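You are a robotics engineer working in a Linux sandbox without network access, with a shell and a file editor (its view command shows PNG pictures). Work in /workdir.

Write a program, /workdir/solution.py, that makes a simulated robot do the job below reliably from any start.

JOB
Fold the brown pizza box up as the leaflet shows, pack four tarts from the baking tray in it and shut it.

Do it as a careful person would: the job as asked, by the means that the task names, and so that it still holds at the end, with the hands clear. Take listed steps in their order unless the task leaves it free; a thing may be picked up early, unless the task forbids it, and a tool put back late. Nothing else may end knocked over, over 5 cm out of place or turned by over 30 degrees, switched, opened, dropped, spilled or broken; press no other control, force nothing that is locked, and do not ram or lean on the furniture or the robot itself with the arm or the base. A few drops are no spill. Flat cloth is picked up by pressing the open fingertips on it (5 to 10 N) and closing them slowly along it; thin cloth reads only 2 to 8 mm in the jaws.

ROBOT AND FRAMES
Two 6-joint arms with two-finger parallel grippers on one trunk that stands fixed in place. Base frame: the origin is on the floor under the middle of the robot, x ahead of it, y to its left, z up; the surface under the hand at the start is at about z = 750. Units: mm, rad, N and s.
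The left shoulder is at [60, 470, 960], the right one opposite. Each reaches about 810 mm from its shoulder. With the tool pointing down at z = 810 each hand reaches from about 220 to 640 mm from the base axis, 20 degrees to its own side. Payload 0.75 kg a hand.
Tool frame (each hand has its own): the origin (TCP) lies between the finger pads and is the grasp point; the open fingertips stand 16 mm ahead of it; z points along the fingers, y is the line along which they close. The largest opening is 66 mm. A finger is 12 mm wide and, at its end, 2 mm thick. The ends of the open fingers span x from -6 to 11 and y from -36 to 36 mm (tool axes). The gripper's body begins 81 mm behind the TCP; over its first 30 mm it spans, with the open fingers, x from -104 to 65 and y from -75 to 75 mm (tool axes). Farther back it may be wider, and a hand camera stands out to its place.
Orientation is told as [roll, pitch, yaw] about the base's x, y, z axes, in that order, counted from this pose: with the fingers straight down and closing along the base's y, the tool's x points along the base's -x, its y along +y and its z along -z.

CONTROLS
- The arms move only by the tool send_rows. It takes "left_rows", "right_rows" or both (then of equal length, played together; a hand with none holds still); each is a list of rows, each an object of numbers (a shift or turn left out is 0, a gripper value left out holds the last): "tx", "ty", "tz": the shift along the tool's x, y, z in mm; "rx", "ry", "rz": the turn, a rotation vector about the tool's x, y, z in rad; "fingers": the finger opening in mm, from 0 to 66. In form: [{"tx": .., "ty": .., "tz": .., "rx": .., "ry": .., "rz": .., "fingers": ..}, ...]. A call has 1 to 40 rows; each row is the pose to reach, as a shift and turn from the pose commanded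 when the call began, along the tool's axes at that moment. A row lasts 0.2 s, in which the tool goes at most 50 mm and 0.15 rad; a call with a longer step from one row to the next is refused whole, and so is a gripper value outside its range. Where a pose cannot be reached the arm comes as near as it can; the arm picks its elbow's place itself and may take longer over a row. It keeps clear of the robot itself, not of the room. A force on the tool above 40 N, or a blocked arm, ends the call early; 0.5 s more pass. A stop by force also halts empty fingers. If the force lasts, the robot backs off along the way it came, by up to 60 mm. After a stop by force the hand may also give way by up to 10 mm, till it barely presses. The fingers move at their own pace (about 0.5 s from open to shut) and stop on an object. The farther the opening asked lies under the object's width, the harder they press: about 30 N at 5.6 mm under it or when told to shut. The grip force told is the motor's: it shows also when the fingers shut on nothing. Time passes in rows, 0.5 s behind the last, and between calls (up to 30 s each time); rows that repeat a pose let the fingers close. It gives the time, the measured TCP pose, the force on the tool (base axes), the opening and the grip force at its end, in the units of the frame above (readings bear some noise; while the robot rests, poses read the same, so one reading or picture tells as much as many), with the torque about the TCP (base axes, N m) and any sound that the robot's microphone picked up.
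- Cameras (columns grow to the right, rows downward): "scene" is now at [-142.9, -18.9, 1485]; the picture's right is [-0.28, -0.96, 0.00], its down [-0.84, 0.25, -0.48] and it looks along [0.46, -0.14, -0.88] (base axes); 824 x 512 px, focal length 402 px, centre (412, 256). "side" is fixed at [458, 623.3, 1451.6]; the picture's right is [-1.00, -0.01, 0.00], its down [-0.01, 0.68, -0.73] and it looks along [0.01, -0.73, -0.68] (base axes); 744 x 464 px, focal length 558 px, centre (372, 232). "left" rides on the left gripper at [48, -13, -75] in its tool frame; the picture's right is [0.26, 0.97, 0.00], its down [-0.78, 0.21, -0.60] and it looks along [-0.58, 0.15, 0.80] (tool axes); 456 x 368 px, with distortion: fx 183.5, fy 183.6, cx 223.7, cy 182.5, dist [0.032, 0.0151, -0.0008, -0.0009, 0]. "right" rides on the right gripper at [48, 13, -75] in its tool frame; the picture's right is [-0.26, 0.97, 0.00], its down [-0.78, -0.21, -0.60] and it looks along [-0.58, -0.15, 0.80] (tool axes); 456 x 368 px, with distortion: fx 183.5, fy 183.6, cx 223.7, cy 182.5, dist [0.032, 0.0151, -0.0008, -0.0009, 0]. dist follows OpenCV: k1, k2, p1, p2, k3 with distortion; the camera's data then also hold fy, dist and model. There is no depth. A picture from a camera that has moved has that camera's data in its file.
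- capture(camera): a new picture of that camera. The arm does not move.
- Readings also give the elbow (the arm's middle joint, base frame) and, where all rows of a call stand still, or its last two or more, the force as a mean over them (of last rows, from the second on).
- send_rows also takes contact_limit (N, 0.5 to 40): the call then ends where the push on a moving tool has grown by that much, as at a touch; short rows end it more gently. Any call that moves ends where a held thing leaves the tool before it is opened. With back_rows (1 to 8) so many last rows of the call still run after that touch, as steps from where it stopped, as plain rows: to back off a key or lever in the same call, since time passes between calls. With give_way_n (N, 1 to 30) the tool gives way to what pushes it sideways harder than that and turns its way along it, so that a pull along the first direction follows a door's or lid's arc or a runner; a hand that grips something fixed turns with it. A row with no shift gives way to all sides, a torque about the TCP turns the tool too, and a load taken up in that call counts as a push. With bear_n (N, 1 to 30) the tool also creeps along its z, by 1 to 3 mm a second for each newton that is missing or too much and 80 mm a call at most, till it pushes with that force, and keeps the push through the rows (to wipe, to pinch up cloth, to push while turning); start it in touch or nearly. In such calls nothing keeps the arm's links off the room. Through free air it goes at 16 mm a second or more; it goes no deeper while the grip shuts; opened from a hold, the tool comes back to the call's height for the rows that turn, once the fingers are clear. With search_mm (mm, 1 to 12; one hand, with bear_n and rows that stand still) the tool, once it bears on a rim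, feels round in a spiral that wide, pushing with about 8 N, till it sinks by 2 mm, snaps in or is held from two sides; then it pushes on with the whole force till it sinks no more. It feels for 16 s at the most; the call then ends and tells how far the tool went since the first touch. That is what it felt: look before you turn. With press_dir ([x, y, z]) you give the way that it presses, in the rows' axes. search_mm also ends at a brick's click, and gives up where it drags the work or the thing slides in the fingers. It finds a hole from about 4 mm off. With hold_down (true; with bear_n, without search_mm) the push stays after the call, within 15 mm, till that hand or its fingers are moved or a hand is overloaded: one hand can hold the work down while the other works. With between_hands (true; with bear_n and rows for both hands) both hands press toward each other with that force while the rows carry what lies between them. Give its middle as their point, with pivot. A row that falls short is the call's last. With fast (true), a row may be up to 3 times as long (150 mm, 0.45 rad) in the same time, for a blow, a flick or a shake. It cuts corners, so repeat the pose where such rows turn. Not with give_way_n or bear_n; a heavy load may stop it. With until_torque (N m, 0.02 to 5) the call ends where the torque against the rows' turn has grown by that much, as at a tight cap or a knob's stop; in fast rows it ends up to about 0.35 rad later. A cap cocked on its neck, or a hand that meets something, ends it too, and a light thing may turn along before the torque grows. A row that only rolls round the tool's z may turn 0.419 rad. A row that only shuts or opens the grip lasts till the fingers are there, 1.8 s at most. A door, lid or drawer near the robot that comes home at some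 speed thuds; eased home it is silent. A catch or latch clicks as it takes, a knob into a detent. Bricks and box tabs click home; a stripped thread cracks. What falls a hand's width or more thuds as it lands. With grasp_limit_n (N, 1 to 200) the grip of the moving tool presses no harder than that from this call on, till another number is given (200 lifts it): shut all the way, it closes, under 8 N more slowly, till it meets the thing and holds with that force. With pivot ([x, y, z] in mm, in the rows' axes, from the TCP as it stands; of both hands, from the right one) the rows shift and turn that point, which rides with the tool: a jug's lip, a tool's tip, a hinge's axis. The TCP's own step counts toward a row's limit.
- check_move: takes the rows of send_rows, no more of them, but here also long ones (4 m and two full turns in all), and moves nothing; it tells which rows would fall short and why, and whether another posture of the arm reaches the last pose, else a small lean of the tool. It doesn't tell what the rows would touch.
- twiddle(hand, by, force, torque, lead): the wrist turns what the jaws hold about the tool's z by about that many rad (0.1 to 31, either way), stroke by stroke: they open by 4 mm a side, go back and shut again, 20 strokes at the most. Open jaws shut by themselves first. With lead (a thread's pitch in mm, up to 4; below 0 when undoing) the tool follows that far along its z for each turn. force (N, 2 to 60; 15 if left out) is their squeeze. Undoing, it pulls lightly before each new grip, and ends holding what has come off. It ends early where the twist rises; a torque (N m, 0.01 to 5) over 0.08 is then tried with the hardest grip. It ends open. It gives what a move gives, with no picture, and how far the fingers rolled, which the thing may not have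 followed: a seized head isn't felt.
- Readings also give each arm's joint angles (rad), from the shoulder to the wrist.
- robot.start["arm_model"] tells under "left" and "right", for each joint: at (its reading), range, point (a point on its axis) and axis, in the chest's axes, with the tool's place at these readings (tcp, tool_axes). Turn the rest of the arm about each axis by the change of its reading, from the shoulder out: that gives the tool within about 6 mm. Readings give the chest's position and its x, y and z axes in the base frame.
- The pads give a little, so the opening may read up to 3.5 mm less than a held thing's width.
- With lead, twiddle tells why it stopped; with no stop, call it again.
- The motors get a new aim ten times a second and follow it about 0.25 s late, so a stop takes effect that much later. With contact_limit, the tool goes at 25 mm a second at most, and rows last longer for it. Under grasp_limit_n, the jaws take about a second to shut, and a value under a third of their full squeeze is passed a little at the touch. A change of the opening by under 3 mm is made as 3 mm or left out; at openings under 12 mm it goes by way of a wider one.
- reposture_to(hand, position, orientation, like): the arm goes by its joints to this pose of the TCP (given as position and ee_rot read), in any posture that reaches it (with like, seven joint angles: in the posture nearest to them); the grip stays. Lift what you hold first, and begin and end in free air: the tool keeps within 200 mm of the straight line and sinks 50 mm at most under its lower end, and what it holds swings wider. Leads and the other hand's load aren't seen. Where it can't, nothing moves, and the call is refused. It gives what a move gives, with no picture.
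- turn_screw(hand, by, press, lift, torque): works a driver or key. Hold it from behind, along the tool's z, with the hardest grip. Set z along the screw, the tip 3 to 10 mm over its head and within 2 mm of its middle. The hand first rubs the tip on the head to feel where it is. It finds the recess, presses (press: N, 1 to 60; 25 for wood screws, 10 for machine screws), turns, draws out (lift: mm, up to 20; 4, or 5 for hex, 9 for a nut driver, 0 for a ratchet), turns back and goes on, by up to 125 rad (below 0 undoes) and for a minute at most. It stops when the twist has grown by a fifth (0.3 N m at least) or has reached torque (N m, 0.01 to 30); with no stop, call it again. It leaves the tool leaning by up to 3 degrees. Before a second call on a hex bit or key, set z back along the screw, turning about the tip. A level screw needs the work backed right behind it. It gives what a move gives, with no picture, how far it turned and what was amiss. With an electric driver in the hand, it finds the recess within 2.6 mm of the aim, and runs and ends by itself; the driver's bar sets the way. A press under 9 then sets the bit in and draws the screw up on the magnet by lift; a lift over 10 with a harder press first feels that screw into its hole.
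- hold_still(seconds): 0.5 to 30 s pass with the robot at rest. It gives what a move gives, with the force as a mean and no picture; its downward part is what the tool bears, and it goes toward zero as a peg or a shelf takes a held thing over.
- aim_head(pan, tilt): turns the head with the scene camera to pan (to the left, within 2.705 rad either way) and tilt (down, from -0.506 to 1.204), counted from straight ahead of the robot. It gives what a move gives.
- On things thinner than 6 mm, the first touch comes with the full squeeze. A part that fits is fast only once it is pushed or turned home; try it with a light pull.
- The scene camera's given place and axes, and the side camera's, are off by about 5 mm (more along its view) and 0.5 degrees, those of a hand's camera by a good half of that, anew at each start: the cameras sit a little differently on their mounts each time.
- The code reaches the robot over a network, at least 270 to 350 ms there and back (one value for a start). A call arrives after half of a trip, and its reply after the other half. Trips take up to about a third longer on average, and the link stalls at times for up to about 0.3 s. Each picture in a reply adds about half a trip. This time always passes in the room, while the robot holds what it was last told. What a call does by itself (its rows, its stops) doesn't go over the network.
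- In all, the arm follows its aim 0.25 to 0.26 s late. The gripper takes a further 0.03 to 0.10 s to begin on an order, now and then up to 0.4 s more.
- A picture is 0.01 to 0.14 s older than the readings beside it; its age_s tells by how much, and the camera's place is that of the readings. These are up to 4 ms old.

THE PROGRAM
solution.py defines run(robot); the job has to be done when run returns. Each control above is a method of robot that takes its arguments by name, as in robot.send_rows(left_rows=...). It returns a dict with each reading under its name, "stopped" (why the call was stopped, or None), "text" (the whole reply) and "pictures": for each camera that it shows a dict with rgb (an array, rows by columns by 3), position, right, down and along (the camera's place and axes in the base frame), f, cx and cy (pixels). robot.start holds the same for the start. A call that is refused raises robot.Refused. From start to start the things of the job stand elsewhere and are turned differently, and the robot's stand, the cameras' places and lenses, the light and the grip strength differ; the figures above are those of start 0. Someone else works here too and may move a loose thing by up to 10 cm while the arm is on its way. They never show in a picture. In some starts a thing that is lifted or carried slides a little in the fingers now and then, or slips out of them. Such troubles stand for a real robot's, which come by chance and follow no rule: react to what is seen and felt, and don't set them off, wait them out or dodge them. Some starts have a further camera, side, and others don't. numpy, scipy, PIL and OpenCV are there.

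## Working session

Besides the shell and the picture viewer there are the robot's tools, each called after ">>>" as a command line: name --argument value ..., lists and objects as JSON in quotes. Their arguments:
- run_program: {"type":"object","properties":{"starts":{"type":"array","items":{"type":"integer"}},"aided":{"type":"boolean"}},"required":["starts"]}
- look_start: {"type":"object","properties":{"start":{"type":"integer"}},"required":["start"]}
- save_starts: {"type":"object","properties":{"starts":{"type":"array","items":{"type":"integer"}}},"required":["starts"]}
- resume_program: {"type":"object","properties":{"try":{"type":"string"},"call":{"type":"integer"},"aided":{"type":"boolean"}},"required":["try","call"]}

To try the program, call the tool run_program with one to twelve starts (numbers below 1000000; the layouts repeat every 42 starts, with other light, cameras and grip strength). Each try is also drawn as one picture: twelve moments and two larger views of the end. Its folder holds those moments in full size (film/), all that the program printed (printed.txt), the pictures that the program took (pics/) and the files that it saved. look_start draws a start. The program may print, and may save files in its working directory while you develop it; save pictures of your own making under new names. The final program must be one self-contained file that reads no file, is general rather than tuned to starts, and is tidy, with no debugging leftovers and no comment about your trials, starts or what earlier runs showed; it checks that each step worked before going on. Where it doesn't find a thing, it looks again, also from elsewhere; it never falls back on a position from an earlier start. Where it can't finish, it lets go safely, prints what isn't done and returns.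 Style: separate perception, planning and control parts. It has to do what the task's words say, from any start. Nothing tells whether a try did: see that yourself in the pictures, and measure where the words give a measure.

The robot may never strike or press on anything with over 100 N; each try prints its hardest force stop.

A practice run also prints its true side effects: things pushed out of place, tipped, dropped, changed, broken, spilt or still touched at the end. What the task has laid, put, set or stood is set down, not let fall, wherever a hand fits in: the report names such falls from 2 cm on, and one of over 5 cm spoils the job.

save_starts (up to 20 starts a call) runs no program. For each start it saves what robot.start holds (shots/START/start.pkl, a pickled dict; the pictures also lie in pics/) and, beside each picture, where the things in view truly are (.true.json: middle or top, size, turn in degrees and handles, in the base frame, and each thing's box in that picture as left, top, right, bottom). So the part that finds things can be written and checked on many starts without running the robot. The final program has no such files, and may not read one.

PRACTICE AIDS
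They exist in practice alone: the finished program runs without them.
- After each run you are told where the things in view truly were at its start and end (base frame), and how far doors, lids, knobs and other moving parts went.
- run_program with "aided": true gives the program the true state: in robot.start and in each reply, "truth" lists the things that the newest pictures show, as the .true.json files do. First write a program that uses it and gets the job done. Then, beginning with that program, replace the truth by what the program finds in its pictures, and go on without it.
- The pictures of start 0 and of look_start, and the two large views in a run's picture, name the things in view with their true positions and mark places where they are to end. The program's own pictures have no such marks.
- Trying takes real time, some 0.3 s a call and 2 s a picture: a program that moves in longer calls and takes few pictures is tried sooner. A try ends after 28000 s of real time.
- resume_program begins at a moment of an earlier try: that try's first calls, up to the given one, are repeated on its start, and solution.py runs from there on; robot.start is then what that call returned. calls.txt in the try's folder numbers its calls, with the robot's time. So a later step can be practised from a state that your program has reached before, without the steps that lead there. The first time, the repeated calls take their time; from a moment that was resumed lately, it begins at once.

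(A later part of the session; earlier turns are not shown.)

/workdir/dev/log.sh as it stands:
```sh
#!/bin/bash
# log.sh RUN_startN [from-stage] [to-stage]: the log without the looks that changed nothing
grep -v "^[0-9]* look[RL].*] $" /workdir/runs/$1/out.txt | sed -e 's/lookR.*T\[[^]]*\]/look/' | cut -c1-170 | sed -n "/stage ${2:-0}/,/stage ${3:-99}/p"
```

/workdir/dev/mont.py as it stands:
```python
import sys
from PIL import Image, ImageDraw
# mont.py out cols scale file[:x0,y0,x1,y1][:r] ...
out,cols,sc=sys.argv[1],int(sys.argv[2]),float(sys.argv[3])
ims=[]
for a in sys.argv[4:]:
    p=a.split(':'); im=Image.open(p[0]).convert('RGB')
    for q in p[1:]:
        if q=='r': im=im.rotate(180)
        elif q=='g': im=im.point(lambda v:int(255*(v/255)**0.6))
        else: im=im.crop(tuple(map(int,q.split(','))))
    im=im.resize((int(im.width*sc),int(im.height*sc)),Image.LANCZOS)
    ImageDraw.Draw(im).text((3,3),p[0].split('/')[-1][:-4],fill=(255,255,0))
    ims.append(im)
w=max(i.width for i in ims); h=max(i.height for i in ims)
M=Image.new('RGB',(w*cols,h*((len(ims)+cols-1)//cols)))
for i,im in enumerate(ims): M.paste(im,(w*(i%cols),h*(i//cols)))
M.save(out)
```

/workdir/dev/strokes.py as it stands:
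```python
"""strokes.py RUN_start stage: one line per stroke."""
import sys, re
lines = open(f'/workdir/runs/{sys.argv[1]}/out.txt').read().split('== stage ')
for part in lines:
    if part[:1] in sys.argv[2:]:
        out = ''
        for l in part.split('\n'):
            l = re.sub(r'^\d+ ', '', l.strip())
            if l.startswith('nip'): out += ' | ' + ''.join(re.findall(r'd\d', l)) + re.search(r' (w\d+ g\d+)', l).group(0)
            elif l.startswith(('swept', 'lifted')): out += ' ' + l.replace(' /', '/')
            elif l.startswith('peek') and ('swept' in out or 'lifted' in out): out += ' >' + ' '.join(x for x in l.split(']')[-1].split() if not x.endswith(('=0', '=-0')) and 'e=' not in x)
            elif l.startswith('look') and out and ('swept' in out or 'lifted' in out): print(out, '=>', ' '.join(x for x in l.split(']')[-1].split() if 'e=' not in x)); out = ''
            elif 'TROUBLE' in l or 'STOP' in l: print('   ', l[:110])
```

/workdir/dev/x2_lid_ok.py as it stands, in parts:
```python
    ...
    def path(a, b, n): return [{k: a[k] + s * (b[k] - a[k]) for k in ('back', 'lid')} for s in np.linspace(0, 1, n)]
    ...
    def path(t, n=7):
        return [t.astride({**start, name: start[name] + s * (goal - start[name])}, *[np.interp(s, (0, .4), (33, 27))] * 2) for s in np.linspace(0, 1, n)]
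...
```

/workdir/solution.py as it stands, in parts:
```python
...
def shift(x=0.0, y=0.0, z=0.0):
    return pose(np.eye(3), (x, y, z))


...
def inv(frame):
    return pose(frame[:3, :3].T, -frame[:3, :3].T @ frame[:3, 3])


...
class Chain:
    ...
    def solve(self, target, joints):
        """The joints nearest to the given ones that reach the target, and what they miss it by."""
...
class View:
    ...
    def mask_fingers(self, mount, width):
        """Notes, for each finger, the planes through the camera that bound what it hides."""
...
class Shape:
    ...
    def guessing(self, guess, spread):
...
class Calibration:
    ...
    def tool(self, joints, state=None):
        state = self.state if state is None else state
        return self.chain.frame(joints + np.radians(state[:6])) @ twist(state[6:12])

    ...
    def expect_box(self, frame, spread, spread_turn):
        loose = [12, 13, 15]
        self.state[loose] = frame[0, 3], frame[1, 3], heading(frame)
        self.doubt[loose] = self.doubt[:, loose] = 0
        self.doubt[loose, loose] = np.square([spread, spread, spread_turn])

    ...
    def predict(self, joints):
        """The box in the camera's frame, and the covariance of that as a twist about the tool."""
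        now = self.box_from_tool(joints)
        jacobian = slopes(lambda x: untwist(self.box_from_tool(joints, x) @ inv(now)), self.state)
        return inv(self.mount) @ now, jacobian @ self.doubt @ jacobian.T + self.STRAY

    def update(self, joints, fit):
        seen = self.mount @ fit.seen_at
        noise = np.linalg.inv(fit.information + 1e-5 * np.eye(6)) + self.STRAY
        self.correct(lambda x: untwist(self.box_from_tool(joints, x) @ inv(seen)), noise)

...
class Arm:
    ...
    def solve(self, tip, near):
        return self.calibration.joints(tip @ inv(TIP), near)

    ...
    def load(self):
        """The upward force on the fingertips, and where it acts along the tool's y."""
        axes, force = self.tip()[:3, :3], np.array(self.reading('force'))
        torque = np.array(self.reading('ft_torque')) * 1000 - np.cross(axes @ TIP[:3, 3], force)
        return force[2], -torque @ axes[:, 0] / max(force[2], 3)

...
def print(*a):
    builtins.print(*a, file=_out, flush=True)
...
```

```bash
cd /workdir && cat dev/pk.py; for s in 1 10 13 2 7 9 11 12; do echo "--- $s"; dev/log.sh 072_start$s 6 7 | grep -i "look\|twisted\|peek" | cut -c1-120 | tr '\n' '|' | sed -e 's/tip[^F]*//g' | cut -c1-700; echo; done
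```

```text
"""pk.py RUN n1 n2 ...: montage of the pictures taken at those calls."""
import sys, glob, os, re, subprocess
d = glob.glob(f'/workdir/runs/{sys.argv[1]}*')[0]
calls = [l.split() for l in open(d + '/calls.txt') if l[:1].isdigit()]
caps = [int(c[0]) for c in calls if c[-1] == 'capture']
pics = sorted(p for p in glob.glob(d + '/pics/*.png') if not os.path.basename(p).startswith('000'))
m = dict(zip(caps[::-1], pics[::-1]))
files = [m[int(a)] + ':g' for a in sys.argv[2:]]
subprocess.run(['python3', '/workdir/dev/mont.py', '/workdir/v/m.png', '3' if len(files) != 4 else '2', '0.7'] + files)
--- 1
427 look back=28(25) lid=4(?)|430 peek [365 -198 0] lid=79|434 look back=35(31) lid=37(?)|440 twisted F [5 2 0] w2 g21|441 peek [365 -198 0] fw=117 flap=0 lid=41 top=84|446 look fw=69(?)|452 twisted F [3 1 0] w2 g21|453 peek [365 -198 0] fw=150 flap=-9 lid=41 top=84|458 look fw=90(?)|464 twisted F [-4 -1 1] w2 g21|465 peek [366 -198 -1] fw=88 flap=-10 lid=42 nw=151 top=84|470 look nw=88(?)|476 twisted F [-2 -2 -0] w2 g21|477 peek [365 -199 -1] fw=88 flap=94 lid=42 nw=88 top=84|482 look flap=58(54)|

--- 10
548 lookL 249/2 s0 [374 -197 -1] z-1 T[374 -195 -1] top=84(73) inner=96(106)|550 lookL 248/1 s0 [374 -197 -1] z-0 T[374 -195 -1] top=84(73) inner=96(106)|555 look top=84(73) inner=96(106)|558 look top=83(73) inner=96(106)|561 peek [374 -196 -1] inner=106 lid=82 top=73|565 look top=83(73) inner=96(106) back=46(41) lid=40(46)|568 look top=83(73) inner=96(106)|571 twisted F [5 1 -1] w2 g21|572 peek [374 -197 -1] fw=119 flap=1 inner=106 lid=46 top=73|577 look top=83(73) inner=96(106) fw=67(?)|580 look top=83(73) inner=96(106) nbe=90(86)|583 twisted F [3 3 0] w2 g22|584 peek [373 -197 -1] fw=150 flap=-9 inner=106 lid=46 top=73|589 look top=83(73) inner=96(106) fw=88(?)|592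 look top=83(73) inner=9

--- 13
459 peek [344 -199 -3] lid=68|463 look back=48(43) lid=31(?)|469 twisted F [5 1 -1] w2 g24|470 peek [345 -198 -2] fw=117 flap=0 lid=32 top=90|475 look fw=69(?)|481 twisted F [2 1 -0] w2 g24|482 peek [346 -197 -1] fw=150 flap=-7 lid=34 top=89|487 look fw=90(?)|493 twisted F [-4 -1 0] w2 g24|494 peek [350 -196 -2] fw=88 flap=-12 lid=38 nw=151 top=89|499 look nw=94(?)|502 look top=82(89)|505 twisted F [-2 -2 2] w2 g24|506 peek [348 -198 -2] fw=88 flap=95 lid=40 nw=89 top=89|511 look top=82(89) flap=50(55)|

--- 2
433 look top=83(90) inner=96(89)|436 peek [364 -196 -3] lid=75 top=90|440 look top=83(90) back=49(45) lid=36(41)|443 look top=83(90)|446 twisted F [4 2 0] w2 g20|447 peek [365 -196 -2] fw=117 flap=0 lid=40 top=90|452 look fw=67(?)|458 twisted F [3 2 -0] w2 g20|459 peek [365 -196 -2] fw=150 flap=-9 lid=40 top=90|464 look fw=87(?)|467 look top=82(90)|470 twisted F [-1 1 1] w2 g19|471 peek [364 -198 -3] fw=88 flap=-10 lid=39 nw=150 top=90|476 look top=82(89) nw=91(?)|478 look top=82(89)|481 twisted F [-2 -2 0] w2 g20|482 peek [365 -197 -3] fw=88 flap=96 lid=37 nw=88 top=89|487 look top=82(89) flap=59(55)|

--- 7
443 peek [363 -203 -2] lid=76|447 look back=50(45) lid=38(42)|453 twisted F [4 1 -0] w2 g20|454 peek [363 -203 -2] fw=118 flap=0 lid=42 top=83|459 look fw=70(?)|465 twisted F [4 2 -1] w2 g21|466 peek [362 -203 -2] fw=150 flap=-12 lid=43 top=83|471 look fw=89(?)|477 twisted F [-2 -1 2] w2 g21|478 peek [363 -204 -3] fw=88 flap=-12 lid=44 nw=149 top=83|483 look nw=90(87)|488 twisted F [0 1 0] w2 g21|489 peek [363 -204 -3] fw=88 flap=94 lid=36 nw=87 top=83|494 look flap=57(54)|

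--- 9
454 peek [362 -202 -2] lid=77|458 look back=46(42) lid=38(42)|464 twisted F [2 2 1] w2 g19|465 peek [362 -202 -2] fw=117 flap=0 lid=41 top=90|470 look fw=69(?)|476 twisted F [3 3 1] w2 g20|477 peek [361 -203 -2] fw=150 flap=-11 lid=41 top=90|482 look fw=88(?)|488 twisted F [-3 -1 -0] w2 g20|489 peek [361 -204 -3] fw=88 flap=-11 lid=38 nw=150 top=89|494 look nw=87(?)|499 twisted F [-3 -2 -1] w2 g19|500 peek [361 -204 -3] fw=88 flap=94 lid=38 nw=88 top=89|505 look flap=55(54)|

--- 11
445 peek [358 -203 -4] lid=78|449 look back=48(44) lid=39(43)|455 twisted F [3 2 -0] w2 g20|456 peek [358 -203 -4] fw=117 flap=0 lid=43 top=89|461 look fw=67(?)|467 twisted F [4 2 -0] w2 g20|468 peek [359 -202 -3] fw=150 flap=-8 lid=42 top=89|473 look fw=88(?)|479 twisted F [-1 0 0] w2 g20|480 peek [360 -203 -4] fw=88 flap=-11 lid=41 nw=149 top=89|485 look nw=89(87)|490 twisted F [1 -0 -0] w2 g20|491 peek [359 -203 -4] fw=88 flap=95 lid=37 nw=87 top=89|496 look flap=52(55)|

--- 12
458 peek [352 -204 -2] lid=77|462 look back=50(45) lid=37(42)|468 twisted F [5 2 0] w2 g20|469 peek [352 -204 -2] fw=117 flap=0 lid=42 top=89|474 look fw=71(?)|480 twisted F [3 3 -0] w2 g21|481 peek [351 -205 -2] fw=150 flap=-11 lid=42 top=89|486 look fw=91(?)|492 twisted F [-1 -1 2] w2 g21|493 peek [351 -206 -3] fw=88 flap=-11 lid=41 nw=150 top=89|498 look nw=91(88)|503 twisted F [0 1 -0] w2 g22|504 peek [352 -205 -2] fw=88 flap=96 lid=34 nw=88 top=89|509 look flap=58(56)|
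```

```bash
cd /workdir && grep -n "" runs/072_start1/calls.txt | sed -n 606,622p | cut -c1-100; ls runs/072_start1/film | head -20; python3 dev/pk.py 072_start1 607 612 630 632 2>&1 | tail -3
```

```text
606:606 1382.6 s send_rows
607:607 1382.9 s capture
608:608 1384.8 s send_rows
609:609 1386.5 s send_rows
610:610 1388.3 s send_rows
611:611 1393.6 s send_rows
612:612 1394.0 s capture
613:613 1398.5 s send_rows
614:614 1400.6 s send_rows
615:615 1402.2 s send_rows
616:616 1406.4 s send_rows
617:617 1407.5 s reposture_to
618:618 1407.8 s capture
619:619 1410.6 s send_rows
620:620 1413.1 s send_rows
621:621 1414.5 s send_rows
622:622 1418.0 s send_rows
00_0s.png
01_80s.png
02_136s.png
03_275s.png
04_514s.png
05_714s.png
06_941s.png
07_1166s.png
08_1408s.png
09_1627s.png
10_1701s.png
11_1773s.png
    files = [m[int(a)] + ':g' for a in sys.argv[2:]]
             ~^^^^^^^^
KeyError: 630
```

View /workdir/runs/072_start1/film.png

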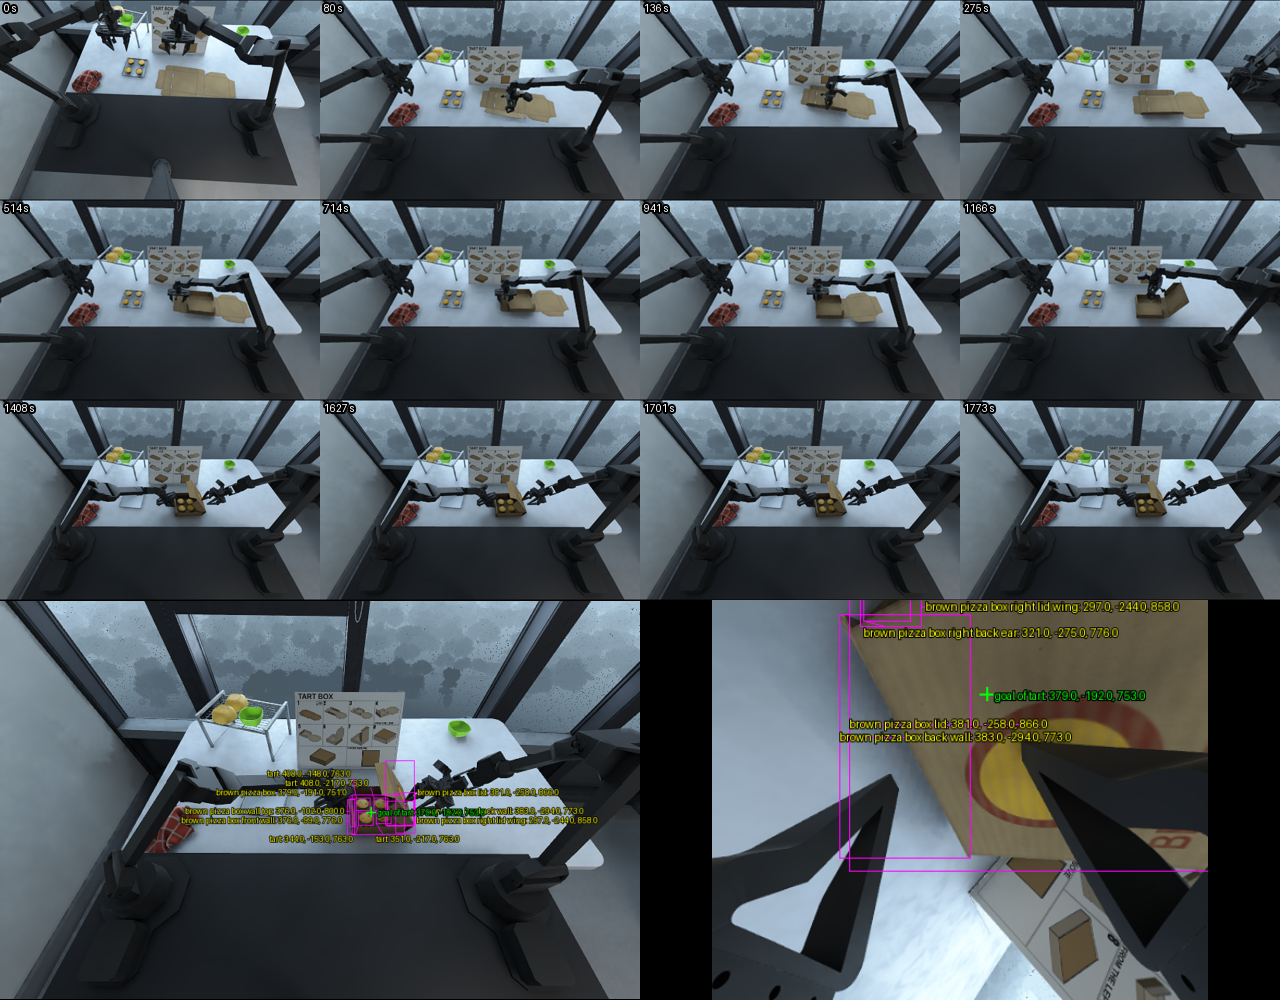

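```bash
cd /workdir && dev/log.sh 072_start4 4 | sed -e 's/tip \[[^]]*\] //' | cut -c1-130 | head -90
```

```text
== stage 4 rolling the front wall over call 426 t976
430 look top=12(4) nfe=88(81) nbe=87(61)
434 look nfe=88(80) nbe=87(61)
436 lookL 238/8 s4 [396 -217 2] z-0 T[383 -214 -1] top=11(4) nfe=88(80) nbe=87(61)
438 lookL 241/28 s9 [388 -219 1] z1 T[383 -214 -1] top=12(4) nfe=88(80) nbe=87(61)
440 lookL 195/6 s3 [382 -220 -1] z0 T[383 -214 -1] nfe=88(80) nbe=87(61)
442 lookL 254/8 s3 [382 -221 -1] z-0 T[383 -214 -1] nfe=88(80) nbe=87(61)
444 look nfe=88(80) nbe=86(61)
449 lookL 217/26 s4 [381 -220 -1] z-1 T[383 -214 -1] nbe=86(61)
454 raised err [0 1 -1] F [2 1 2] w66 g0
455 peek [383 -214 -1] ffe=89 front=86 inner=92 nbe=61 nfe=89 top=4
457 turning err [-4 1 -1] F [2 -4 6] w38 g3
461 turned err [-3 0 -5] F [-1 2 2] w37 g0
462 peek [383 -214 -1] ffe=90 front=90 inner=119 nbe=61 nfe=90 top=9
463 turning err [-3 -2 1] F [1 -3 8] w33 g2
   STOP 465 stopped in row 2 (left hand): the held thing left the tool; the comman [-2.0, 1.6, 1.7]
470 turned err [-2 0 -5] F [1 -6 6] w32 g3
471 peek [383 -214 -1] ffe=90 front=90 inner=129 nbe=61 nfe=90 top=17
472 hooked err [-2 -0 -4] F [-1 -7 5] w27 g10
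473 peek [383 -214 -1] ffe=90 front=90 inner=128 nbe=61 nfe=90 top=22
474 unpinned err [-2 -0 -4] F [-1 -7 5] w27 g10
475 peek [383 -213 -1] ffe=90 front=90 inner=128 nbe=61 nfe=90 top=24
478 astride err [-8 1 -8] F [5 4 -2] w36 g0
479 peek [386 -211 -1] ffe=90 front=90 inner=128 nbe=61 nfe=90 top=27
   STOP 480 stopped in row 5 (left hand): the held thing left the tool; the comman [0.8, 3.0, 0.3]
   REFUSED left [1 4 -3]
   REFUSED right [-3 10 2]
483 squeezed err [-9 2 -7] F [-1 -1 -0] w10 g15
484 peek [385 -211 -2] ffe=90 front=91 inner=123 nbe=61 nfe=90 top=55
487 pinched err [-11 7 -5] F [-1 -0 -0] w12 g6
488 peek [387 -206 1] ffe=90 front=90 inner=123 nfe=90 top=49
489 lookL 221/19 s2 [386 -213 0] z0 T[387 -206 1] front=90(90) top=58(49) inner=122(123) fs=89(88) ffe=90(90)
495 ridge 6 err [-1 0 2] F [-1 2 9] w0 g26
496 ridge 11 err [-1 0 2] F [0 -1 14] w0 g26
497 ridge 16 err [-1 0 2] F [2 -4 23] w0 g26
498 ridge 21 err [-1 0 2] F [1 -3 30] w0 g25
499 ridge 23 err [-1 1 2] F [1 -2 33] w0 g26
500 ridge 24 err [-2 1 1] F [0 -3 34] w0 g26
501 ridge 24 err [-2 1 1] F [1 -1 35] w0 g26
502 ridge 24 err [-2 1 1] F [0 -1 35] w0 g25
503 ridge 24 err [-2 1 1] F [1 -0 35] w0 g26
504 ridge 24 err [-2 1 1] F [1 -1 35] w0 g26
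505 ridge 24 err [-2 1 1] F [1 -3 35] w0 g26
506 ridge 24 err [-2 1 1] F [2 -2 35] w0 g26
507 ridge 24 err [-2 1 1] F [2 -3 36] w0 g25
508 ridge 24 err [-2 1 1] F [1 -2 36] w0 g26
509 ridge 24 err [-2 1 1] F [1 -4 36] w0 g25
510 ridge 24 err [-3 1 1] F [1 -2 35] w0 g25
511 ridge 24 err [-3 1 1] F [1 -2 36] w0 g25
512 ridge 24 err [-3 1 1] F [1 -2 35] w0 g26
513 ridge 24 err [-3 1 1] F [1 -3 36] w0 g26
514 ridge 24 err [-3 1 1] F [1 -3 35] w0 g25
515 ridge 24 err [-3 1 0] F [1 -3 34] w0 g26
516 ridge 25 err [-3 1 0] F [2 -5 35] w0 g25
517 ridge 25 err [-3 1 0] F [2 -5 36] w0 g25
518 ridge 25 err [-3 1 0] F [2 -5 36] w0 g26
519 ridge 25 err [-3 1 -0] F [2 -4 36] w0 g26
520 ridge 25 err [-3 1 -0] F [2 -4 36] w0 g26
521 ridge 25 err [-3 1 -0] F [2 -4 36] w0 g25
522 ridge 25 err [-3 1 -0] F [2 -5 36] w0 g25
523 ridge 25 err [-3 1 -0] F [2 -4 35] w0 g26
524 ridge 25 err [-3 1 -1] F [2 -4 35] w0 g26
524 right err [-11 8 -6] F [2 2 5] w10 g7
525 peek [383 -206 -1] front=90 inner=102 nbe=61 top=79
   TEXT 526 heard: click, click
528 peek [381 -205 -1] front=90 inner=86 nbe=61 top=95
534 look top=83(94) inner=96(86) ns=92(90) nbe=86(61)
== stage 5 raising the back wall call 534 t1159
536 look top=83(94) inner=96(86) nbe=86(61)
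538 tipped err [-1 5 2] F [-2 3 17] w25 g9
539 peek [378 -384 -1] back=7 front=91 inner=88 nbe=62 top=93
544 look back=3(-1) lid=9(13) nbe=86(63)
546 look nbe=86(63)
548 tipped err [-1 2 -4] F [-3 2 4] w29 g7
549 peek [379 -392 -1] back=8 front=90 inner=96 nbe=64 top=85
   STOP 551 stopped in row 7 (right hand): the held thing left the tool; the comma [-0.2, 0.2, -1.8]
557 searched [381 -319 1] T[384 -320 -1]
557 look back=8(?) lid=5(?) nbe=86(64)
559 look lid=9(14) nbe=86(64)
561 look nbe=86(64)
565 look nbe=85(64)
567 look nbe=85(64)
569 tipped err [-1 3 -2] F [-3 2 6] w32 g10
570 peek [382 -403 0] back=8 front=90 inner=98 nbe=64 top=83
   STOP 572 stopped in row 7 (right hand): the held thing left the tool; the comma [0.3, -0.2, -2.0]
578 searched [385 -329 1] T[387 -331 -1]
578 look back=10(?) lid=4(?) nbe=85(65)
580 look back=7(-0) lid=7(14) nbe=85(65)
580 TROUBLE the back wall does not stay up raise_back:1891
581 peek [387 -331 -1] lid=14 nbe=65
```

```bash
cd /workdir && dev/log.sh 072_start4 2 3 | sed -e 's/tip \[[^]]*\] //' | cut -c1-130 | head -40; for s in 1 10 2 5 7 9 11 12 13; do echo "--- $s: $(dev/log.sh 072_start$s 2 3 | grep "peek\|twisted" | sed -e 's/tip \[[^]]*\] //' -e 's/^[0-9]* //' -e 's/peek \[[^]]*\]//' -e 's/twisted err//' | tr '\n' ' ' | cut -c1-260)"; done
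```

```text
== stage 2 folding the ears call 175 t368
178 twisted err [-1 0 -0] F [-4 -1 1] w2 g20
179 peek [420 -296 -3] fbe=146 nbe=-14
183 look nbe=0(-14) fbe=87(86)
186 twisted err [3 0 1] F [3 1 -1] w2 g21
187 peek [370 -260 28] nbe=120 nfe=-14
191 searched [369 -254 28] T[369 -260 28]
191 look nbe=86(61)
193 look nbe=86(61)
195 look nfe=0(-14) nbe=86(61)
199 look nbe=86(61)
202 twisted err [1 1 0] F [2 2 -2] w2 g21
203 peek [412 -310 -12] nbe=61 nfe=138
207 look nfe=86(80) nbe=86(61)
209 look nbe=86(61)
212 twisted err [-0 -1 -1] F [-4 -3 1] w2 g21
213 peek [420 -324 -4] ffe=143 nbe=61
217 look nbe=86(61) ffe=86(82)
== stage 3 creasing the front wall call 217 t497
--- 1:  [-1 1 1] F [-3 -1 1] w2 g21  fbe=140 nbe=-9  [1 1 0] F [2 1 1] w2 g21  nbe=140 nfe=-9  [2 2 1] F [3 2 -0] w2 g21  nfe=139  [-2 1 0] F [-3 -2 2] w2 g21  ffe=147 
--- 10:  [-0 1 1] F [-3 -1 1] w2 g21  fbe=145  [2 -0 1] F [2 1 1] w2 g20  nbe=147  [2 0 0] F [2 2 0] w2 g21  nfe=144  [-1 0 -0] F [-4 -2 1] w2 g21  ffe=146 
--- 2:  [-1 0 0] F [-3 -1 1] w2 g19  fbe=145 nbe=-12  [2 0 0] F [3 1 -1] w2 g20  nbe=145 nfe=-12  [1 -0 -0] F [2 1 -2] w2 g20  nfe=146  [-1 -1 -0] F [-4 -2 2] w2 g20  ffe=142 
--- 5:  [1 1 -0] F [-3 0 1] w2 g19  fbe=143  [3 1 1] F [1 1 1] w3 g25  nbe=134 ns=85  [0 0 -0] F [2 2 0] w2 g24  nbe=77 nfe=144  [0 -0 0] F [-3 -2 2] w2 g22  ffe=127 nbe=77 
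--- 7:  [-2 0 -0] F [-4 -1 0] w2 g20  fbe=145 nbe=-11  [2 0 0] F [3 1 -2] w2 g20  nbe=146 nfe=-11  [1 1 0] F [2 2 -2] w2 g20  nfe=145  [-1 -2 -0] F [-5 -3 -0] w2 g21  ffe=145 
--- 9:  [-1 0 1] F [-3 -2 -0] w2 g20  fbe=145  [2 -0 0] F [1 -0 6] w2 g19  nbe=147  [1 -1 0] F [2 2 -2] w2 g19  nfe=144  [-1 -0 0] F [-4 -2 1] w2 g19  ffe=144 
--- 11:  [-1 -0 -0] F [-3 -1 0] w2 g20  fbe=145  [2 0 1] F [3 1 -1] w2 g20  nbe=144  [2 -0 0] F [2 2 -1] w2 g20  nfe=139  [-1 1 -0] F [-5 -2 1] w2 g20  ffe=146 
--- 12:  [-1 -0 -0] F [-3 -1 0] w2 g21  fbe=145  [1 -0 -0] F [3 1 -1] w2 g21  nbe=143  [1 -0 -0] F [3 2 -2] w2 g20  nfe=144  [-1 -1 -1] F [-3 -1 -0] w2 g20  ffe=146 
--- 13:  [-0 2 1] F [-3 -1 2] w2 g24  fbe=147  [1 0 0] F [2 1 -1] w2 g25  nbe=147  [0 1 0] F [2 1 -1] w2 g23  nfe=137  [1 -1 1] F [-2 -1 3] w2 g20  ffe=139 nfe=78 
```

```bash
cd /workdir && dev/log.sh 072_start5 2 5 | sed -e 's/tip \[[^]]*\] //' | grep -v "nip\|regrip\|lifted\|swept\|STOP" | cut -c1-130 | head -70
```

```text
== stage 2 folding the ears call 191 t384
194 twisted err [1 1 -0] F [-3 0 1] w2 g19
195 peek [385 -294 -4] fbe=143
199 look fbe=87(84)
202 twisted err [3 1 1] F [1 1 1] w3 g25
203 peek [359 -284 13] nbe=134 ns=85
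207 searched [355 -292 9] T[358 -282 11]
207 look nbe=87(77)
209 look nbe=86(77)
211 look nbe=86(77)
215 look nbe=87(77)
218 twisted err [0 0 -0] F [2 2 0] w2 g24
219 peek [411 -299 -5] nbe=77 nfe=144
223 look nfe=87(84) nbe=87(77)
226 twisted err [0 -0 0] F [-3 -2 2] w2 g22
227 peek [445 -338 15] ffe=127 nbe=77
231 searched [438 -354 13] T[443 -337 16]
231 look nbe=87(77) ffe=86(69)
233 look nbe=87(77)
== stage 3 creasing the front wall call 233 t506
235 look nbe=87(77) ffe=86(69)
239 look nbe=87(77)
241 look ffe=86(69)
254 peek [427 -274 1] ffe=69 fs=81 front=-0 inner=4 ns=73 top=4
256 peek [427 -279 2] ffe=69 fs=81 front=-0 inner=20 ns=73 top=11
259 look nbe=87(77) ffe=86(69)
261 look ffe=86(69)
266 peek [430 -288 2] ffe=69 inner=43 nbe=77 top=12
270 look top=7(?) inner=10(?) nbe=87(77)
272 look inner=9(18) ffe=86(69)
278 peek [433 -294 3] ffe=69 inner=61 nbe=76
282 look top=1(?) inner=29(?) nbe=87(76) ffe=86(69)
284 look inner=25(30) ffe=86(69)
289 peek [434 -305 3] ffe=69 inner=80 nbe=76
293 look top=8(?) inner=29(?) nbe=87(76) ffe=86(69)
295 look inner=30(40) nbe=87(76) ffe=86(69)
303 peek [436 -318 3] ffe=74 inner=114 nbe=76
308 look top=-0(?) inner=68(?) nbe=87(76) ffe=86(74)
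310 look nbe=87(76) ffe=86(74)
314 look nbe=87(76)
316 look top=3(1) nbe=87(76) ffe=84(74)
321 peek [430 -274 1] inner=155 nbe=76 top=13
326 look inner=91(?) nbe=87(76)
328 look nbe=87(76) ffe=84(74)
342 peek [430 -278 1] ffe=74 fs=79 front=7 inner=101 nbe=76 ns=73 top=2
344 peek [430 -282 1] ffe=74 fs=79 front=28 inner=102 nbe=76 ns=73 top=4
347 look front=4(?) nbe=87(76) ffe=84(73)
349 look nbe=87(76) ffe=84(73)
354 peek [432 -287 2] front=54 inner=98 nbe=76
358 look front=10(?) nbe=87(76) ffe=84(74)
360 look front=13(23) nbe=87(76) ffe=84(74)
365 peek [435 -297 2] front=60 nbe=76
369 look front=16(?) nbe=88(76) ffe=84(74)
371 look front=26(28) top=12(2) nbe=88(76) ffe=84(74)
376 peek [436 -298 2] ffe=94 front=84 nbe=76 nfe=96 top=0
381 look nbe=88(76)
== stage 4 rolling the front wall over call 381 t841
385 look front=28(48) top=10(0) nbe=88(76) ffe=84(74)
389 look ns=77(73) nbe=88(76)
391 lookL 212/23 s3 [370 -205 3] z1 T[372 -189 2] front=31(47) top=8(0) nbe=88(76) ffe=84(74)
393 lookL 138/44 s2 [366 -204 3] z1 T[372 -189 2] front=32(47) top=8(0) nbe=87(76) ffe=84(74)
395 lookL 182/7 s1 [366 -205 3] z-0 T[372 -189 2] front=33(47) nbe=87(76) ffe=84(74)
397 lookL 182/35 s6 [365 -206 2] z1 T[372 -189 2] front=36(47) nbe=87(76) ffe=84(74)
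399 look front=36(47) nbe=87(76) ffe=83(74)
403 lookL 165/29 s4 [367 -207 3] z-0 T[372 -189 2] front=36(47) nbe=87(76) ffe=83(74)
409 raised err [-0 0 -5] F [1 3 -4] w66 g0
410 peek [373 -195 3] ffe=105 front=94 inner=76 nbe=76 nfe=106 top=-1
412 turning err [-1 -2 13] F [1 2 4] w37 g0
416 turned err [-1 -4 10] F [-5 13 26] w39 g5
417 peek [373 -196 4] ffe=118 front=96 inner=74 nbe=76 nfe=118 top=6
```

```bash
cd /workdir && python3 dev/strokes.py 072_start5 1 | grep -v STOP | cut -c1-130; for s in 1 10 2 4 7 9 11 12 13; do echo "--- $s"; python3 dev/strokes.py 072_start$s 1 | grep "swept 156" | sed -e 's/.*swept 156//' | cut -c1-100; done
```

```text
 | d5 w60 g9 lifted in [-10 5]/12 out [37 29] w53 g12 F [-2 7 27] >ns=34 => ns=13(13)
 | d5 w59 g12 swept 71 in [-12 6]/13 out [19 37] w44 g4 F [-2 5 18] >ns=56 => ns=22(26)
 | d5 w58 g11 swept 84 in [-14 7]/15 out [14 35] w40 g7 F [-2 7 21] >ns=74 => ns=42(36)
 swept 156 in [-19 5]/23 out [-10 12] w11 g0 F [-1 4 16] >ns=118 => ns=76(70)
 swept 156 in [-44 1]/47 out [-23 15] w25 g0 F [-1 4 13] >ns=117 => ns=79(73)
 | d5 w62 g10 lifted in [-19 1]/14 out [21 20] w44 g0 F [-3 7 14] >fs=8 ns=72 => fs=6(8)
 | d5 w60 g9 lifted in [-20 1]/13 out [25 22] w49 g7 F [-2 6 17] >fs=37 ns=72 => fs=11(15)
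 | d5 w58 g10 swept 68 in [-20 -1]/12 out [11 29] w43 g0 F [-1 5 10] >fs=62 => fs=22(31)
 | d5 w56 g7 swept 83 in [-19 -1]/13 out [11 29] w43 g9 F [1 2 16] >fs=62 => fs=22(32)
 | d8 w56 g7 swept 82 in [-19 -2]/13 out [8 25] w38 g0 F [1 4 13] >fs=78 => fs=48(41)
 swept 156 in [-26 -1]/26 out [-15 8] w14 g3 F [-0 -3 11] >fs=124 => fs=73(70)
 swept 156 in [-42 0]/44 out [-22 14] w24 g3 F [-1 1 10] >fs=136 => fs=83(81)
--- 1
 in [-24 3]/28 out [-10 13] w17 g4 F [-2 4 24] >ns=137 => ns=84(81)
 in [-46 3]/51 out [-19 18] w31 g5 F [-0 2 24] >ns=142 => ns=84(86)
 in [-19 3]/20 out [-10 10] w11 g3 F [0 0 10] >fs=122 => fs=74(71)
 in [-44 4]/45 out [-22 19] w27 g5 F [-0 2 12] >fs=139 => fs=85(82)
--- 10
 in [-22 4]/25 out [-10 13] w15 g4 F [0 5 25] >ns=136 => ns=84(81)
 in [-25 4]/28 out [-14 13] w14 g0 F [-0 3 10] >fs=108 => fs=69(65)
 in [-35 6]/41 out [-17 20] w23 g4 F [-0 2 12] >fs=138 => fs=84(82)
--- 2
 in [-16 4]/23 out [-6 12] w13 g0 F [-1 3 21] >ns=130 => ns=76(76)
 in [-44 5]/47 out [-22 20] w27 g8 F [-2 1 23] >ns=142 => ns=87(87)
 in [-22 3]/21 out [-8 15] w18 g5 F [2 -3 6] >fs=106 => fs=68(64)
 in [-42 3]/40 out [-25 15] w21 g4 F [0 3 9] >fs=135 => fs=81(79)
--- 4
 in [-21 2]/20 out [-13 9] w10 g1 F [-2 -2 20] >ns=128 => ns=78(75)
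 in [-42 3]/45 out [-20 18] w27 g9 F [-3 4 25] >ns=143 => ns=90(87)
 in [-21 4]/23 out [-11 12] w13 g1 F [0 3 10] >fs=125 => fs=75(73)
 in [-45 6]/45 out [-24 21] w26 g5 F [0 1 12] >fs=139 => fs=84(83)
--- 7
 in [-24 4]/20 out [-14 13] w13 g4 F [-2 -0 20] >ns=134 => ns=79(79)
 in [-47 6]/50 out [-22 22] w30 g7 F [-2 2 22] >ns=142 >ns=116 => ns=89(87)
 in [-19 5]/20 out [-11 11] w10 g1 F [-1 2 4] >fs=117 => fs=66(64)
 in [-37 6]/39 out [-19 20] w23 g4 F [1 0 12] >fs=138 => fs=83(81)
--- 9
 in [-21 3]/29 out [-9 13] w16 g4 F [-0 2 24] >ns=136 => ns=84(80)
 in [-21 4]/20 out [-12 11] w12 g1 F [1 1 6] >fs=112 => fs=69(65)
 in [-40 5]/41 out [-21 19] w24 g5 F [1 1 12] >fs=137 => fs=84(81)
--- 11
 in [-15 4]/18 out [-7 11] w10 g5 F [-1 0 20] >ns=134 => ns=77(75)
 in [-40 4]/47 out [-18 18] w26 g5 F [-1 2 22] >ns=142 => ns=84(85)
 in [-21 3]/19 out [-13 9] w10 g1 F [2 -5 11] >fs=114 => fs=68(66)
 in [-37 5]/40 out [-20 17] w21 g5 F [0 2 9] >fs=137 => fs=83(81)
--- 12
 in [-9 4]/17 out [-3 10] w8 g0 F [-1 3 23] >ns=122 => ns=70(67)
 in [-36 5]/43 out [-16 18] w24 g4 F [-1 3 24] >ns=139 => ns=85(83)
 in [-30 5]/35 out [-14 16] w20 g4 F [-0 2 11] >fs=135 => fs=81(79)
 in [-49 5]/51 out [-23 20] w30 g5 F [1 0 15] >fs=137 => 
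--- 13
 in [-17 4]/23 out [-7 12] w13 g0 F [-1 6 12] >ns=122 => ns=68(68)
 in [-38 5]/40 out [-18 18] w24 g6 F [1 0 19] >ns=141 => ns=84(84)
 in [-25 5]/21 out [6 31] w40 g11 F [1 1 11] >fs=62 => 
 in [-18 5]/19 out [-9 13] w12 g4 F [1 0 1] >fs=114 => fs=69(67)
 in [-39 4]/41 out [-21 17] w22 g3 F [-1 0 9] >fs=136 => fs=81(80)
```

```bash
cd /workdir && dev/log.sh 072_start10 4 6 | sed -e 's/tip \[[^]]*\] //' | grep -v "look" | cut -c1-125 | head -75; grep -h "TROUBLE" runs/072_start10/out.txt | sed -n 3p
```

```text
== stage 4 rolling the front wall over call 392 t929
420 raised err [-0 -0 -1] F [2 -0 1] w66 g0
421 peek [377 -203 0] ffe=89 front=88 inner=93 nfe=89 top=3
423 turning err [-7 -0 2] F [3 -1 8] w38 g3
427 turned err [-5 -1 -5] F [-2 -3 3] w38 g2
428 peek [376 -203 0] ffe=90 front=90 inner=116 nfe=90 top=10
429 turning err [-5 -3 2] F [-0 -7 7] w33 g8
433 turned err [-3 1 -4] F [-4 -5 4] w33 g3
434 peek [377 -203 0] ffe=90 front=90 inner=128 nfe=90 top=18
435 hooked err [-2 0 -4] F [-5 -3 6] w27 g8
436 peek [377 -202 0] ffe=90 front=90 inner=128 nfe=90 top=21
437 unpinned err [-2 0 -4] F [-5 -3 6] w27 g8
438 peek [396 -193 1] ffe=90 front=90 inner=128 nfe=90 top=22
441 astride err [5 13 18] F [6 6 11] w36 g1
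442 peek [397 -189 0] ffe=90 front=90 inner=126 nfe=90 top=32
443 squeezed err [5 7 16] F [-1 -4 17] w14 g14
444 peek [386 -195 -6] ffe=90 front=90 inner=126 nfe=90 top=36
   STOP 445 stopped in row 5 (left hand): the force on the tool passed its limit a [-2.4, 4.5, 0.8]
   REFUSED right [0 -10 -17]
446 TROUBLE the left arm was stopped in row 5 (left hand): the force on the tool passed its limit at 40 N (the readings are f
447 peek [392 -186 -2] front=90 inner=126 top=35
457 scan 0.79 [404 -179 -5] T[397 -190 -2]
484 raised err [0 -1 1] F [0 2 -0] w66 g1
485 peek [377 -202 1] ffe=88 front=85 inner=87 nfe=88 top=16
487 turning err [-4 -1 1] F [1 -4 8] w38 g4
491 turned err [-3 1 -5] F [-1 0 3] w37 g1
492 peek [377 -202 1] ffe=90 front=89 inner=111 nfe=90 top=26
493 turning err [-2 -1 -1] F [-0 -4 7] w33 g3
493 turned err [-2 -1 -1] F [-0 -4 7] w33 g3
494 peek [377 -202 1] ffe=90 front=89 inner=115 nfe=90 top=28
495 hooked err [-3 -1 -2] F [-1 -5 6] w27 g4
496 peek [377 -201 1] ffe=90 front=90 inner=118 nfe=90 top=32
497 unpinned err [-3 -1 -2] F [-1 -5 6] w27 g4
498 peek [378 -200 0] ffe=90 front=90 inner=124 nfe=90 top=35
501 astride err [-4 4 -4] F [7 5 -2] w36 g0
502 peek [381 -193 -1] ffe=90 front=90 inner=125 nfe=90 top=33
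503 squeezed err [-4 3 -3] F [-3 -2 0] w13 g19
504 peek [378 -195 -2] ffe=90 front=91 inner=124 nfe=90 top=48
507 pinched err [-6 5 -3] F [1 1 1] w13 g6
508 peek [382 -194 1] ffe=90 front=90 inner=123 nfe=90 top=48
514 ridge 6 err [-1 1 0] F [-1 3 8] w0 g15
515 ridge 11 err [-1 1 0] F [-0 -1 12] w0 g14
516 ridge 16 err [-1 1 0] F [1 -3 21] w0 g15
517 ridge 21 err [-1 2 -0] F [2 -3 26] w0 g15
518 ridge 25 err [-1 2 -1] F [2 -4 32] w0 g15
519 ridge 26 err [-1 2 -2] F [2 -7 32] w0 g15
   TEXT 520 heard: click, click
   STOP 520 stopped in row 3 (left hand): the force on the tool passed its limit a [-0.5, 0.7, -0.4]
521 TROUBLE the left arm was stopped in row 3 (left hand): the force on the tool passed its limit at 41 N (the readings are f
522 peek [380 -196 1] inner=102 top=79
531 scan 0.80 [383 -186 -1] T[377 -194 -1]
== stage 5 raising the back wall call 533 t1174
537 tipped err [-0 -1 5] F [-6 -1 16] w12 g8
538 peek [375 -316 0] back=85 front=91 inner=104 top=75
== stage 6 folding the lid call 546 t1215
446 TROUBLE the left arm was stopped in row 5 (left hand): the force on the tool passed its limit at 40 N (the readings are from after the stop) (hand on the othe squeeze_wall:1588 < roll:1875 < roll_front:1883
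```

```bash
cd /workdir && for s in 1 2 7 9 11 12 13; do echo "--- $s"; dev/log.sh 072_start$s 4 6 | sed -e 's/tip \[[^]]*\] //' | grep -A1 "squeezed\|pinched\|right err\|tipped\|click" | grep -v "^--" | sed -e 's/^[0-9]* //' -e 's/peek \[[^]]*\]//' -e 's/[fn]fe=[0-9]* //g' | grep -v "look" | tr '\n' '|' | cut -c1-640; echo; dev/log.sh 072_start$s 4 6 | grep -c ridge; done
```

```text
--- 1
squeezed err [-6 5 -4] F [-1 0 -1] w9 g18| front=91 inner=122 top=57|pinched err [-3 6 -3] F [-0 1 0] w11 g7| front=90 inner=122 top=51|  TEXT 382 heard: click, click|ridge 26 err [-3 3 -3] F [2 -5 35] w0 g15|right err [-3 5 -6] F [4 3 6] w9 g7| front=90 inner=100 top=80|tipped err [-1 3 -3] F [-1 1 7] w24 g8| back=24 front=90 inner=88 top=93|tipped err [-2 4 3] F [-4 4 14] w20 g7| back=66 front=90 inner=94 top=87|

15
--- 2
squeezed err [-3 7 -1] F [2 0 -0] w9 g18| fs=88 front=91 inner=122 top=56|pinched err [-3 6 -1] F [-2 -2 0] w13 g5| fs=88 front=90 inner=123 top=46|  TEXT 398 heard: click, click|ridge 27 err [-4 3 -4] F [4 -6 37] w0 g24|right err [-3 7 -2] F [2 2 4] w12 g7| front=90 inner=99 top=81|tipped err [1 -3 6] F [-4 -1 19] w12 g9| back=87 front=91 inner=87 top=92|

7
--- 7
squeezed err [-1 0 -1] F [-4 -4 -2] w14 g15| front=90 inner=127 top=40|pinched err [-3 5 -0] F [-2 -2 0] w15 g8| front=90 inner=127 top=37|  TEXT 405 heard: click, click|ridge 27 err [-3 3 -5] F [2 -7 36] w0 g25|right err [-3 5 -2] F [4 3 9] w14 g5| front=90 inner=100 top=80|tipped err [1 -4 4] F [-3 -3 16] w9 g22| back=90 front=90 inner=88 top=92|

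15
--- 9
squeezed err [-2 6 4] F [1 0 0] w12 g16| front=90 inner=124 top=47|pinched err [-4 8 4] F [-1 -1 1] w12 g10| front=90 inner=124 top=46|  TEXT 416 heard: click, click|ridge 28 err [-3 4 -3] F [1 -3 38] w0 g24|right err [-4 8 3] F [3 3 10] w11 g8| front=90 inner=100 top=80|tipped err [-0 -2 4] F [-4 -1 17] w12 g8| back=89 front=91 inner=88 top=92|

9
--- 11
squeezed err [-6 3 -2] F [-2 -0 0] w15 g16| front=90 inner=126 top=41|pinched err [-6 4 -2] F [1 -1 -1] w13 g5| front=90 inner=123 top=46|  TEXT 408 heard: click, click|ridge 27 err [-2 3 -3] F [2 -6 34] w0 g25|right err [-6 3 -5] F [-1 -1 5] w12 g6| front=90 inner=100 top=80|tipped err [0 -3 5] F [-4 -1 17] w11 g9| back=88 front=91 inner=88 top=91|

6
--- 12
squeezed err [-5 -1 -6] F [-2 -4 1] w10 g14| front=91 inner=123 top=56|pinched err [-10 5 -6] F [-1 -2 0] w12 g5| front=90 inner=122 top=51|  TEXT 421 heard: click, click|ridge 27 err [-2 2 -2] F [3 -7 36] w0 g25|right err [-9 6 -7] F [4 4 6] w9 g7| front=90 inner=98 top=82|tipped err [1 -2 5] F [-5 -2 19] w12 g10| back=88 front=91 inner=88 top=91|

6
--- 13
squeezed err [-6 7 -4] F [2 5 3] w8 g17| fs=88 front=91 inner=121 top=59|pinched err [-5 5 -4] F [1 2 2] w10 g8| front=90 inner=122 top=55|  TEXT 422 heard: click, click|ridge 28 err [-1 2 -3] F [3 -5 31] w0 g19|right err [-5 5 -5] F [-2 -1 7] w9 g7| front=90 inner=99 top=81|tipped err [1 -2 5] F [-3 -2 21] w15 g11| back=86 front=91 inner=87 top=92|

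6
```

```bash
cd /workdir && cat > /tmp/t.py <<'EOF'
import pickle, sys, glob, os, json, numpy as np, re
from PIL import Image
g = {'DRY': 1}; exec(open('/workdir/solution.py').read(), g); shift, turn, apply, inv = (g[k] for k in ('shift', 'turn', 'apply', 'inv'))
for run in sys.argv[1:]:
    d = '/workdir/runs/' + run
    out = open(d + '/out.txt').read().splitlines()
    i = next(i for i, l in enumerate(out) if 'unpinned' in l); n = int(out[i + 1].split()[0])
    calls = [l.split() for l in open(d + '/calls.txt') if l[:1].isdigit()]
    caps = [int(c[0]) for c in calls if c[-1] == 'capture']
    pics = sorted(p for p in glob.glob(d + '/pics/*.png') if not os.path.basename(p).startswith('000'))
    p = dict(zip(caps[::-1], pics[::-1]))[n]
    looks = pickle.load(open(d + '/log.pkl', 'rb'))['looks']
    L = [l for l in looks if l['n'] < n and l['arm'] == 'right'][-1]; LL = [l for l in looks if l['n'] < n][-1]
    st = pickle.load(open(d + '/state_4.pkl', 'rb')); A = st['arms']['right']
    chain = g['Chain'].__new__(g['Chain']); chain.__dict__.update(A['chain'])
    cal = g['Calibration'].__new__(g['Calibration']); cal.__dict__.update(pickle.loads(L['cal']), chain=chain)
    data = json.load(open(p[:-4] + '.json')); pic = dict(L['pic']); pic.update({k: v for k, v in data.items() if k in ('position', 'right', 'down', 'along')}); pic['rgb'] = np.array(Image.open(p).convert('RGB'))
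    view = g['View'](pic); tool = view.frame @ inv(A['stated_mount'])
    j0 = cal.joints(L['after'][0] @ shift(z=80) @ g['PIN'] @ inv(g['TIP']), L['joints'])[0]
    joints = chain.solve(tool, j0)[0]
    view.mask_fingers(cal.mount, 0.0)
    cal.expect_box(L['after'][0], 12, 4); seen_at, doubt = cal.predict(joints)
    shape = g['Shape'](**LL['shape']).guessing({'front': 90, 'top': 22, 'inner': 128, 'near front ear': 90, 'far front ear': 90}, 3)
    fit = g['fit_box'](view, seen_at, inv(cal.mount), doubt, shape)
    box = cal.tool(joints) @ cal.mount @ fit.seen_at
    print(run, p.split('/')[-1], fit.matched, fit.missed, '%.0f' % fit.surprise, 'before', g['xyh'](L['after'][0]), 'after', g['xyh'](box), 'T', g['xyh'](L['tbox']), out[i + 1].split('peek')[1][:16])
EOF
python3 /tmp/t.py 072_start{10,1,2,4,7,9,11,12,13}
```

```text
072_start10 488_right.png 32 27 2 before [378 -208 -1] after [393 -203 3] T [377 -203 0]  [396 -193 1] ff
072_start1 398_right.png 38 27 2 before [365 -205 0] after [369 -205 1] T [364 -198 0]  [365 -199 1] ff
072_start2 418_right.png 36 29 1 before [368 -205 0] after [369 -203 -0] T [368 -200 1]  [368 -200 0] ff
072_start4 529_right.png 31 28 0 before [378 -209 -0] after [381 -203 -1] T [383 -214 -1]  [383 -213 -1] f
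072_start7 421_right.png 27 26 0 before [374 -205 0] after [375 -203 0] T [372 -206 0]  [373 -206 0] ff
072_start9 437_right.png 28 35 0 before [367 -210 0] after [372 -205 -0] T [368 -209 0]  [367 -206 0] ff
072_start11 437_right.png 39 23 0 before [373 -208 -1] after [373 -202 -2] T [368 -207 -1]  [369 -202 -1] f
072_start12 447_right.png 49 17 2 before [365 -210 -0] after [366 -210 0] T [366 -212 0]  [366 -213 0] ff
072_start13 441_right.png 36 23 1 before [365 -206 -0] after [365 -197 -2] T [355 -198 0]  [353 -191 -1] f
```

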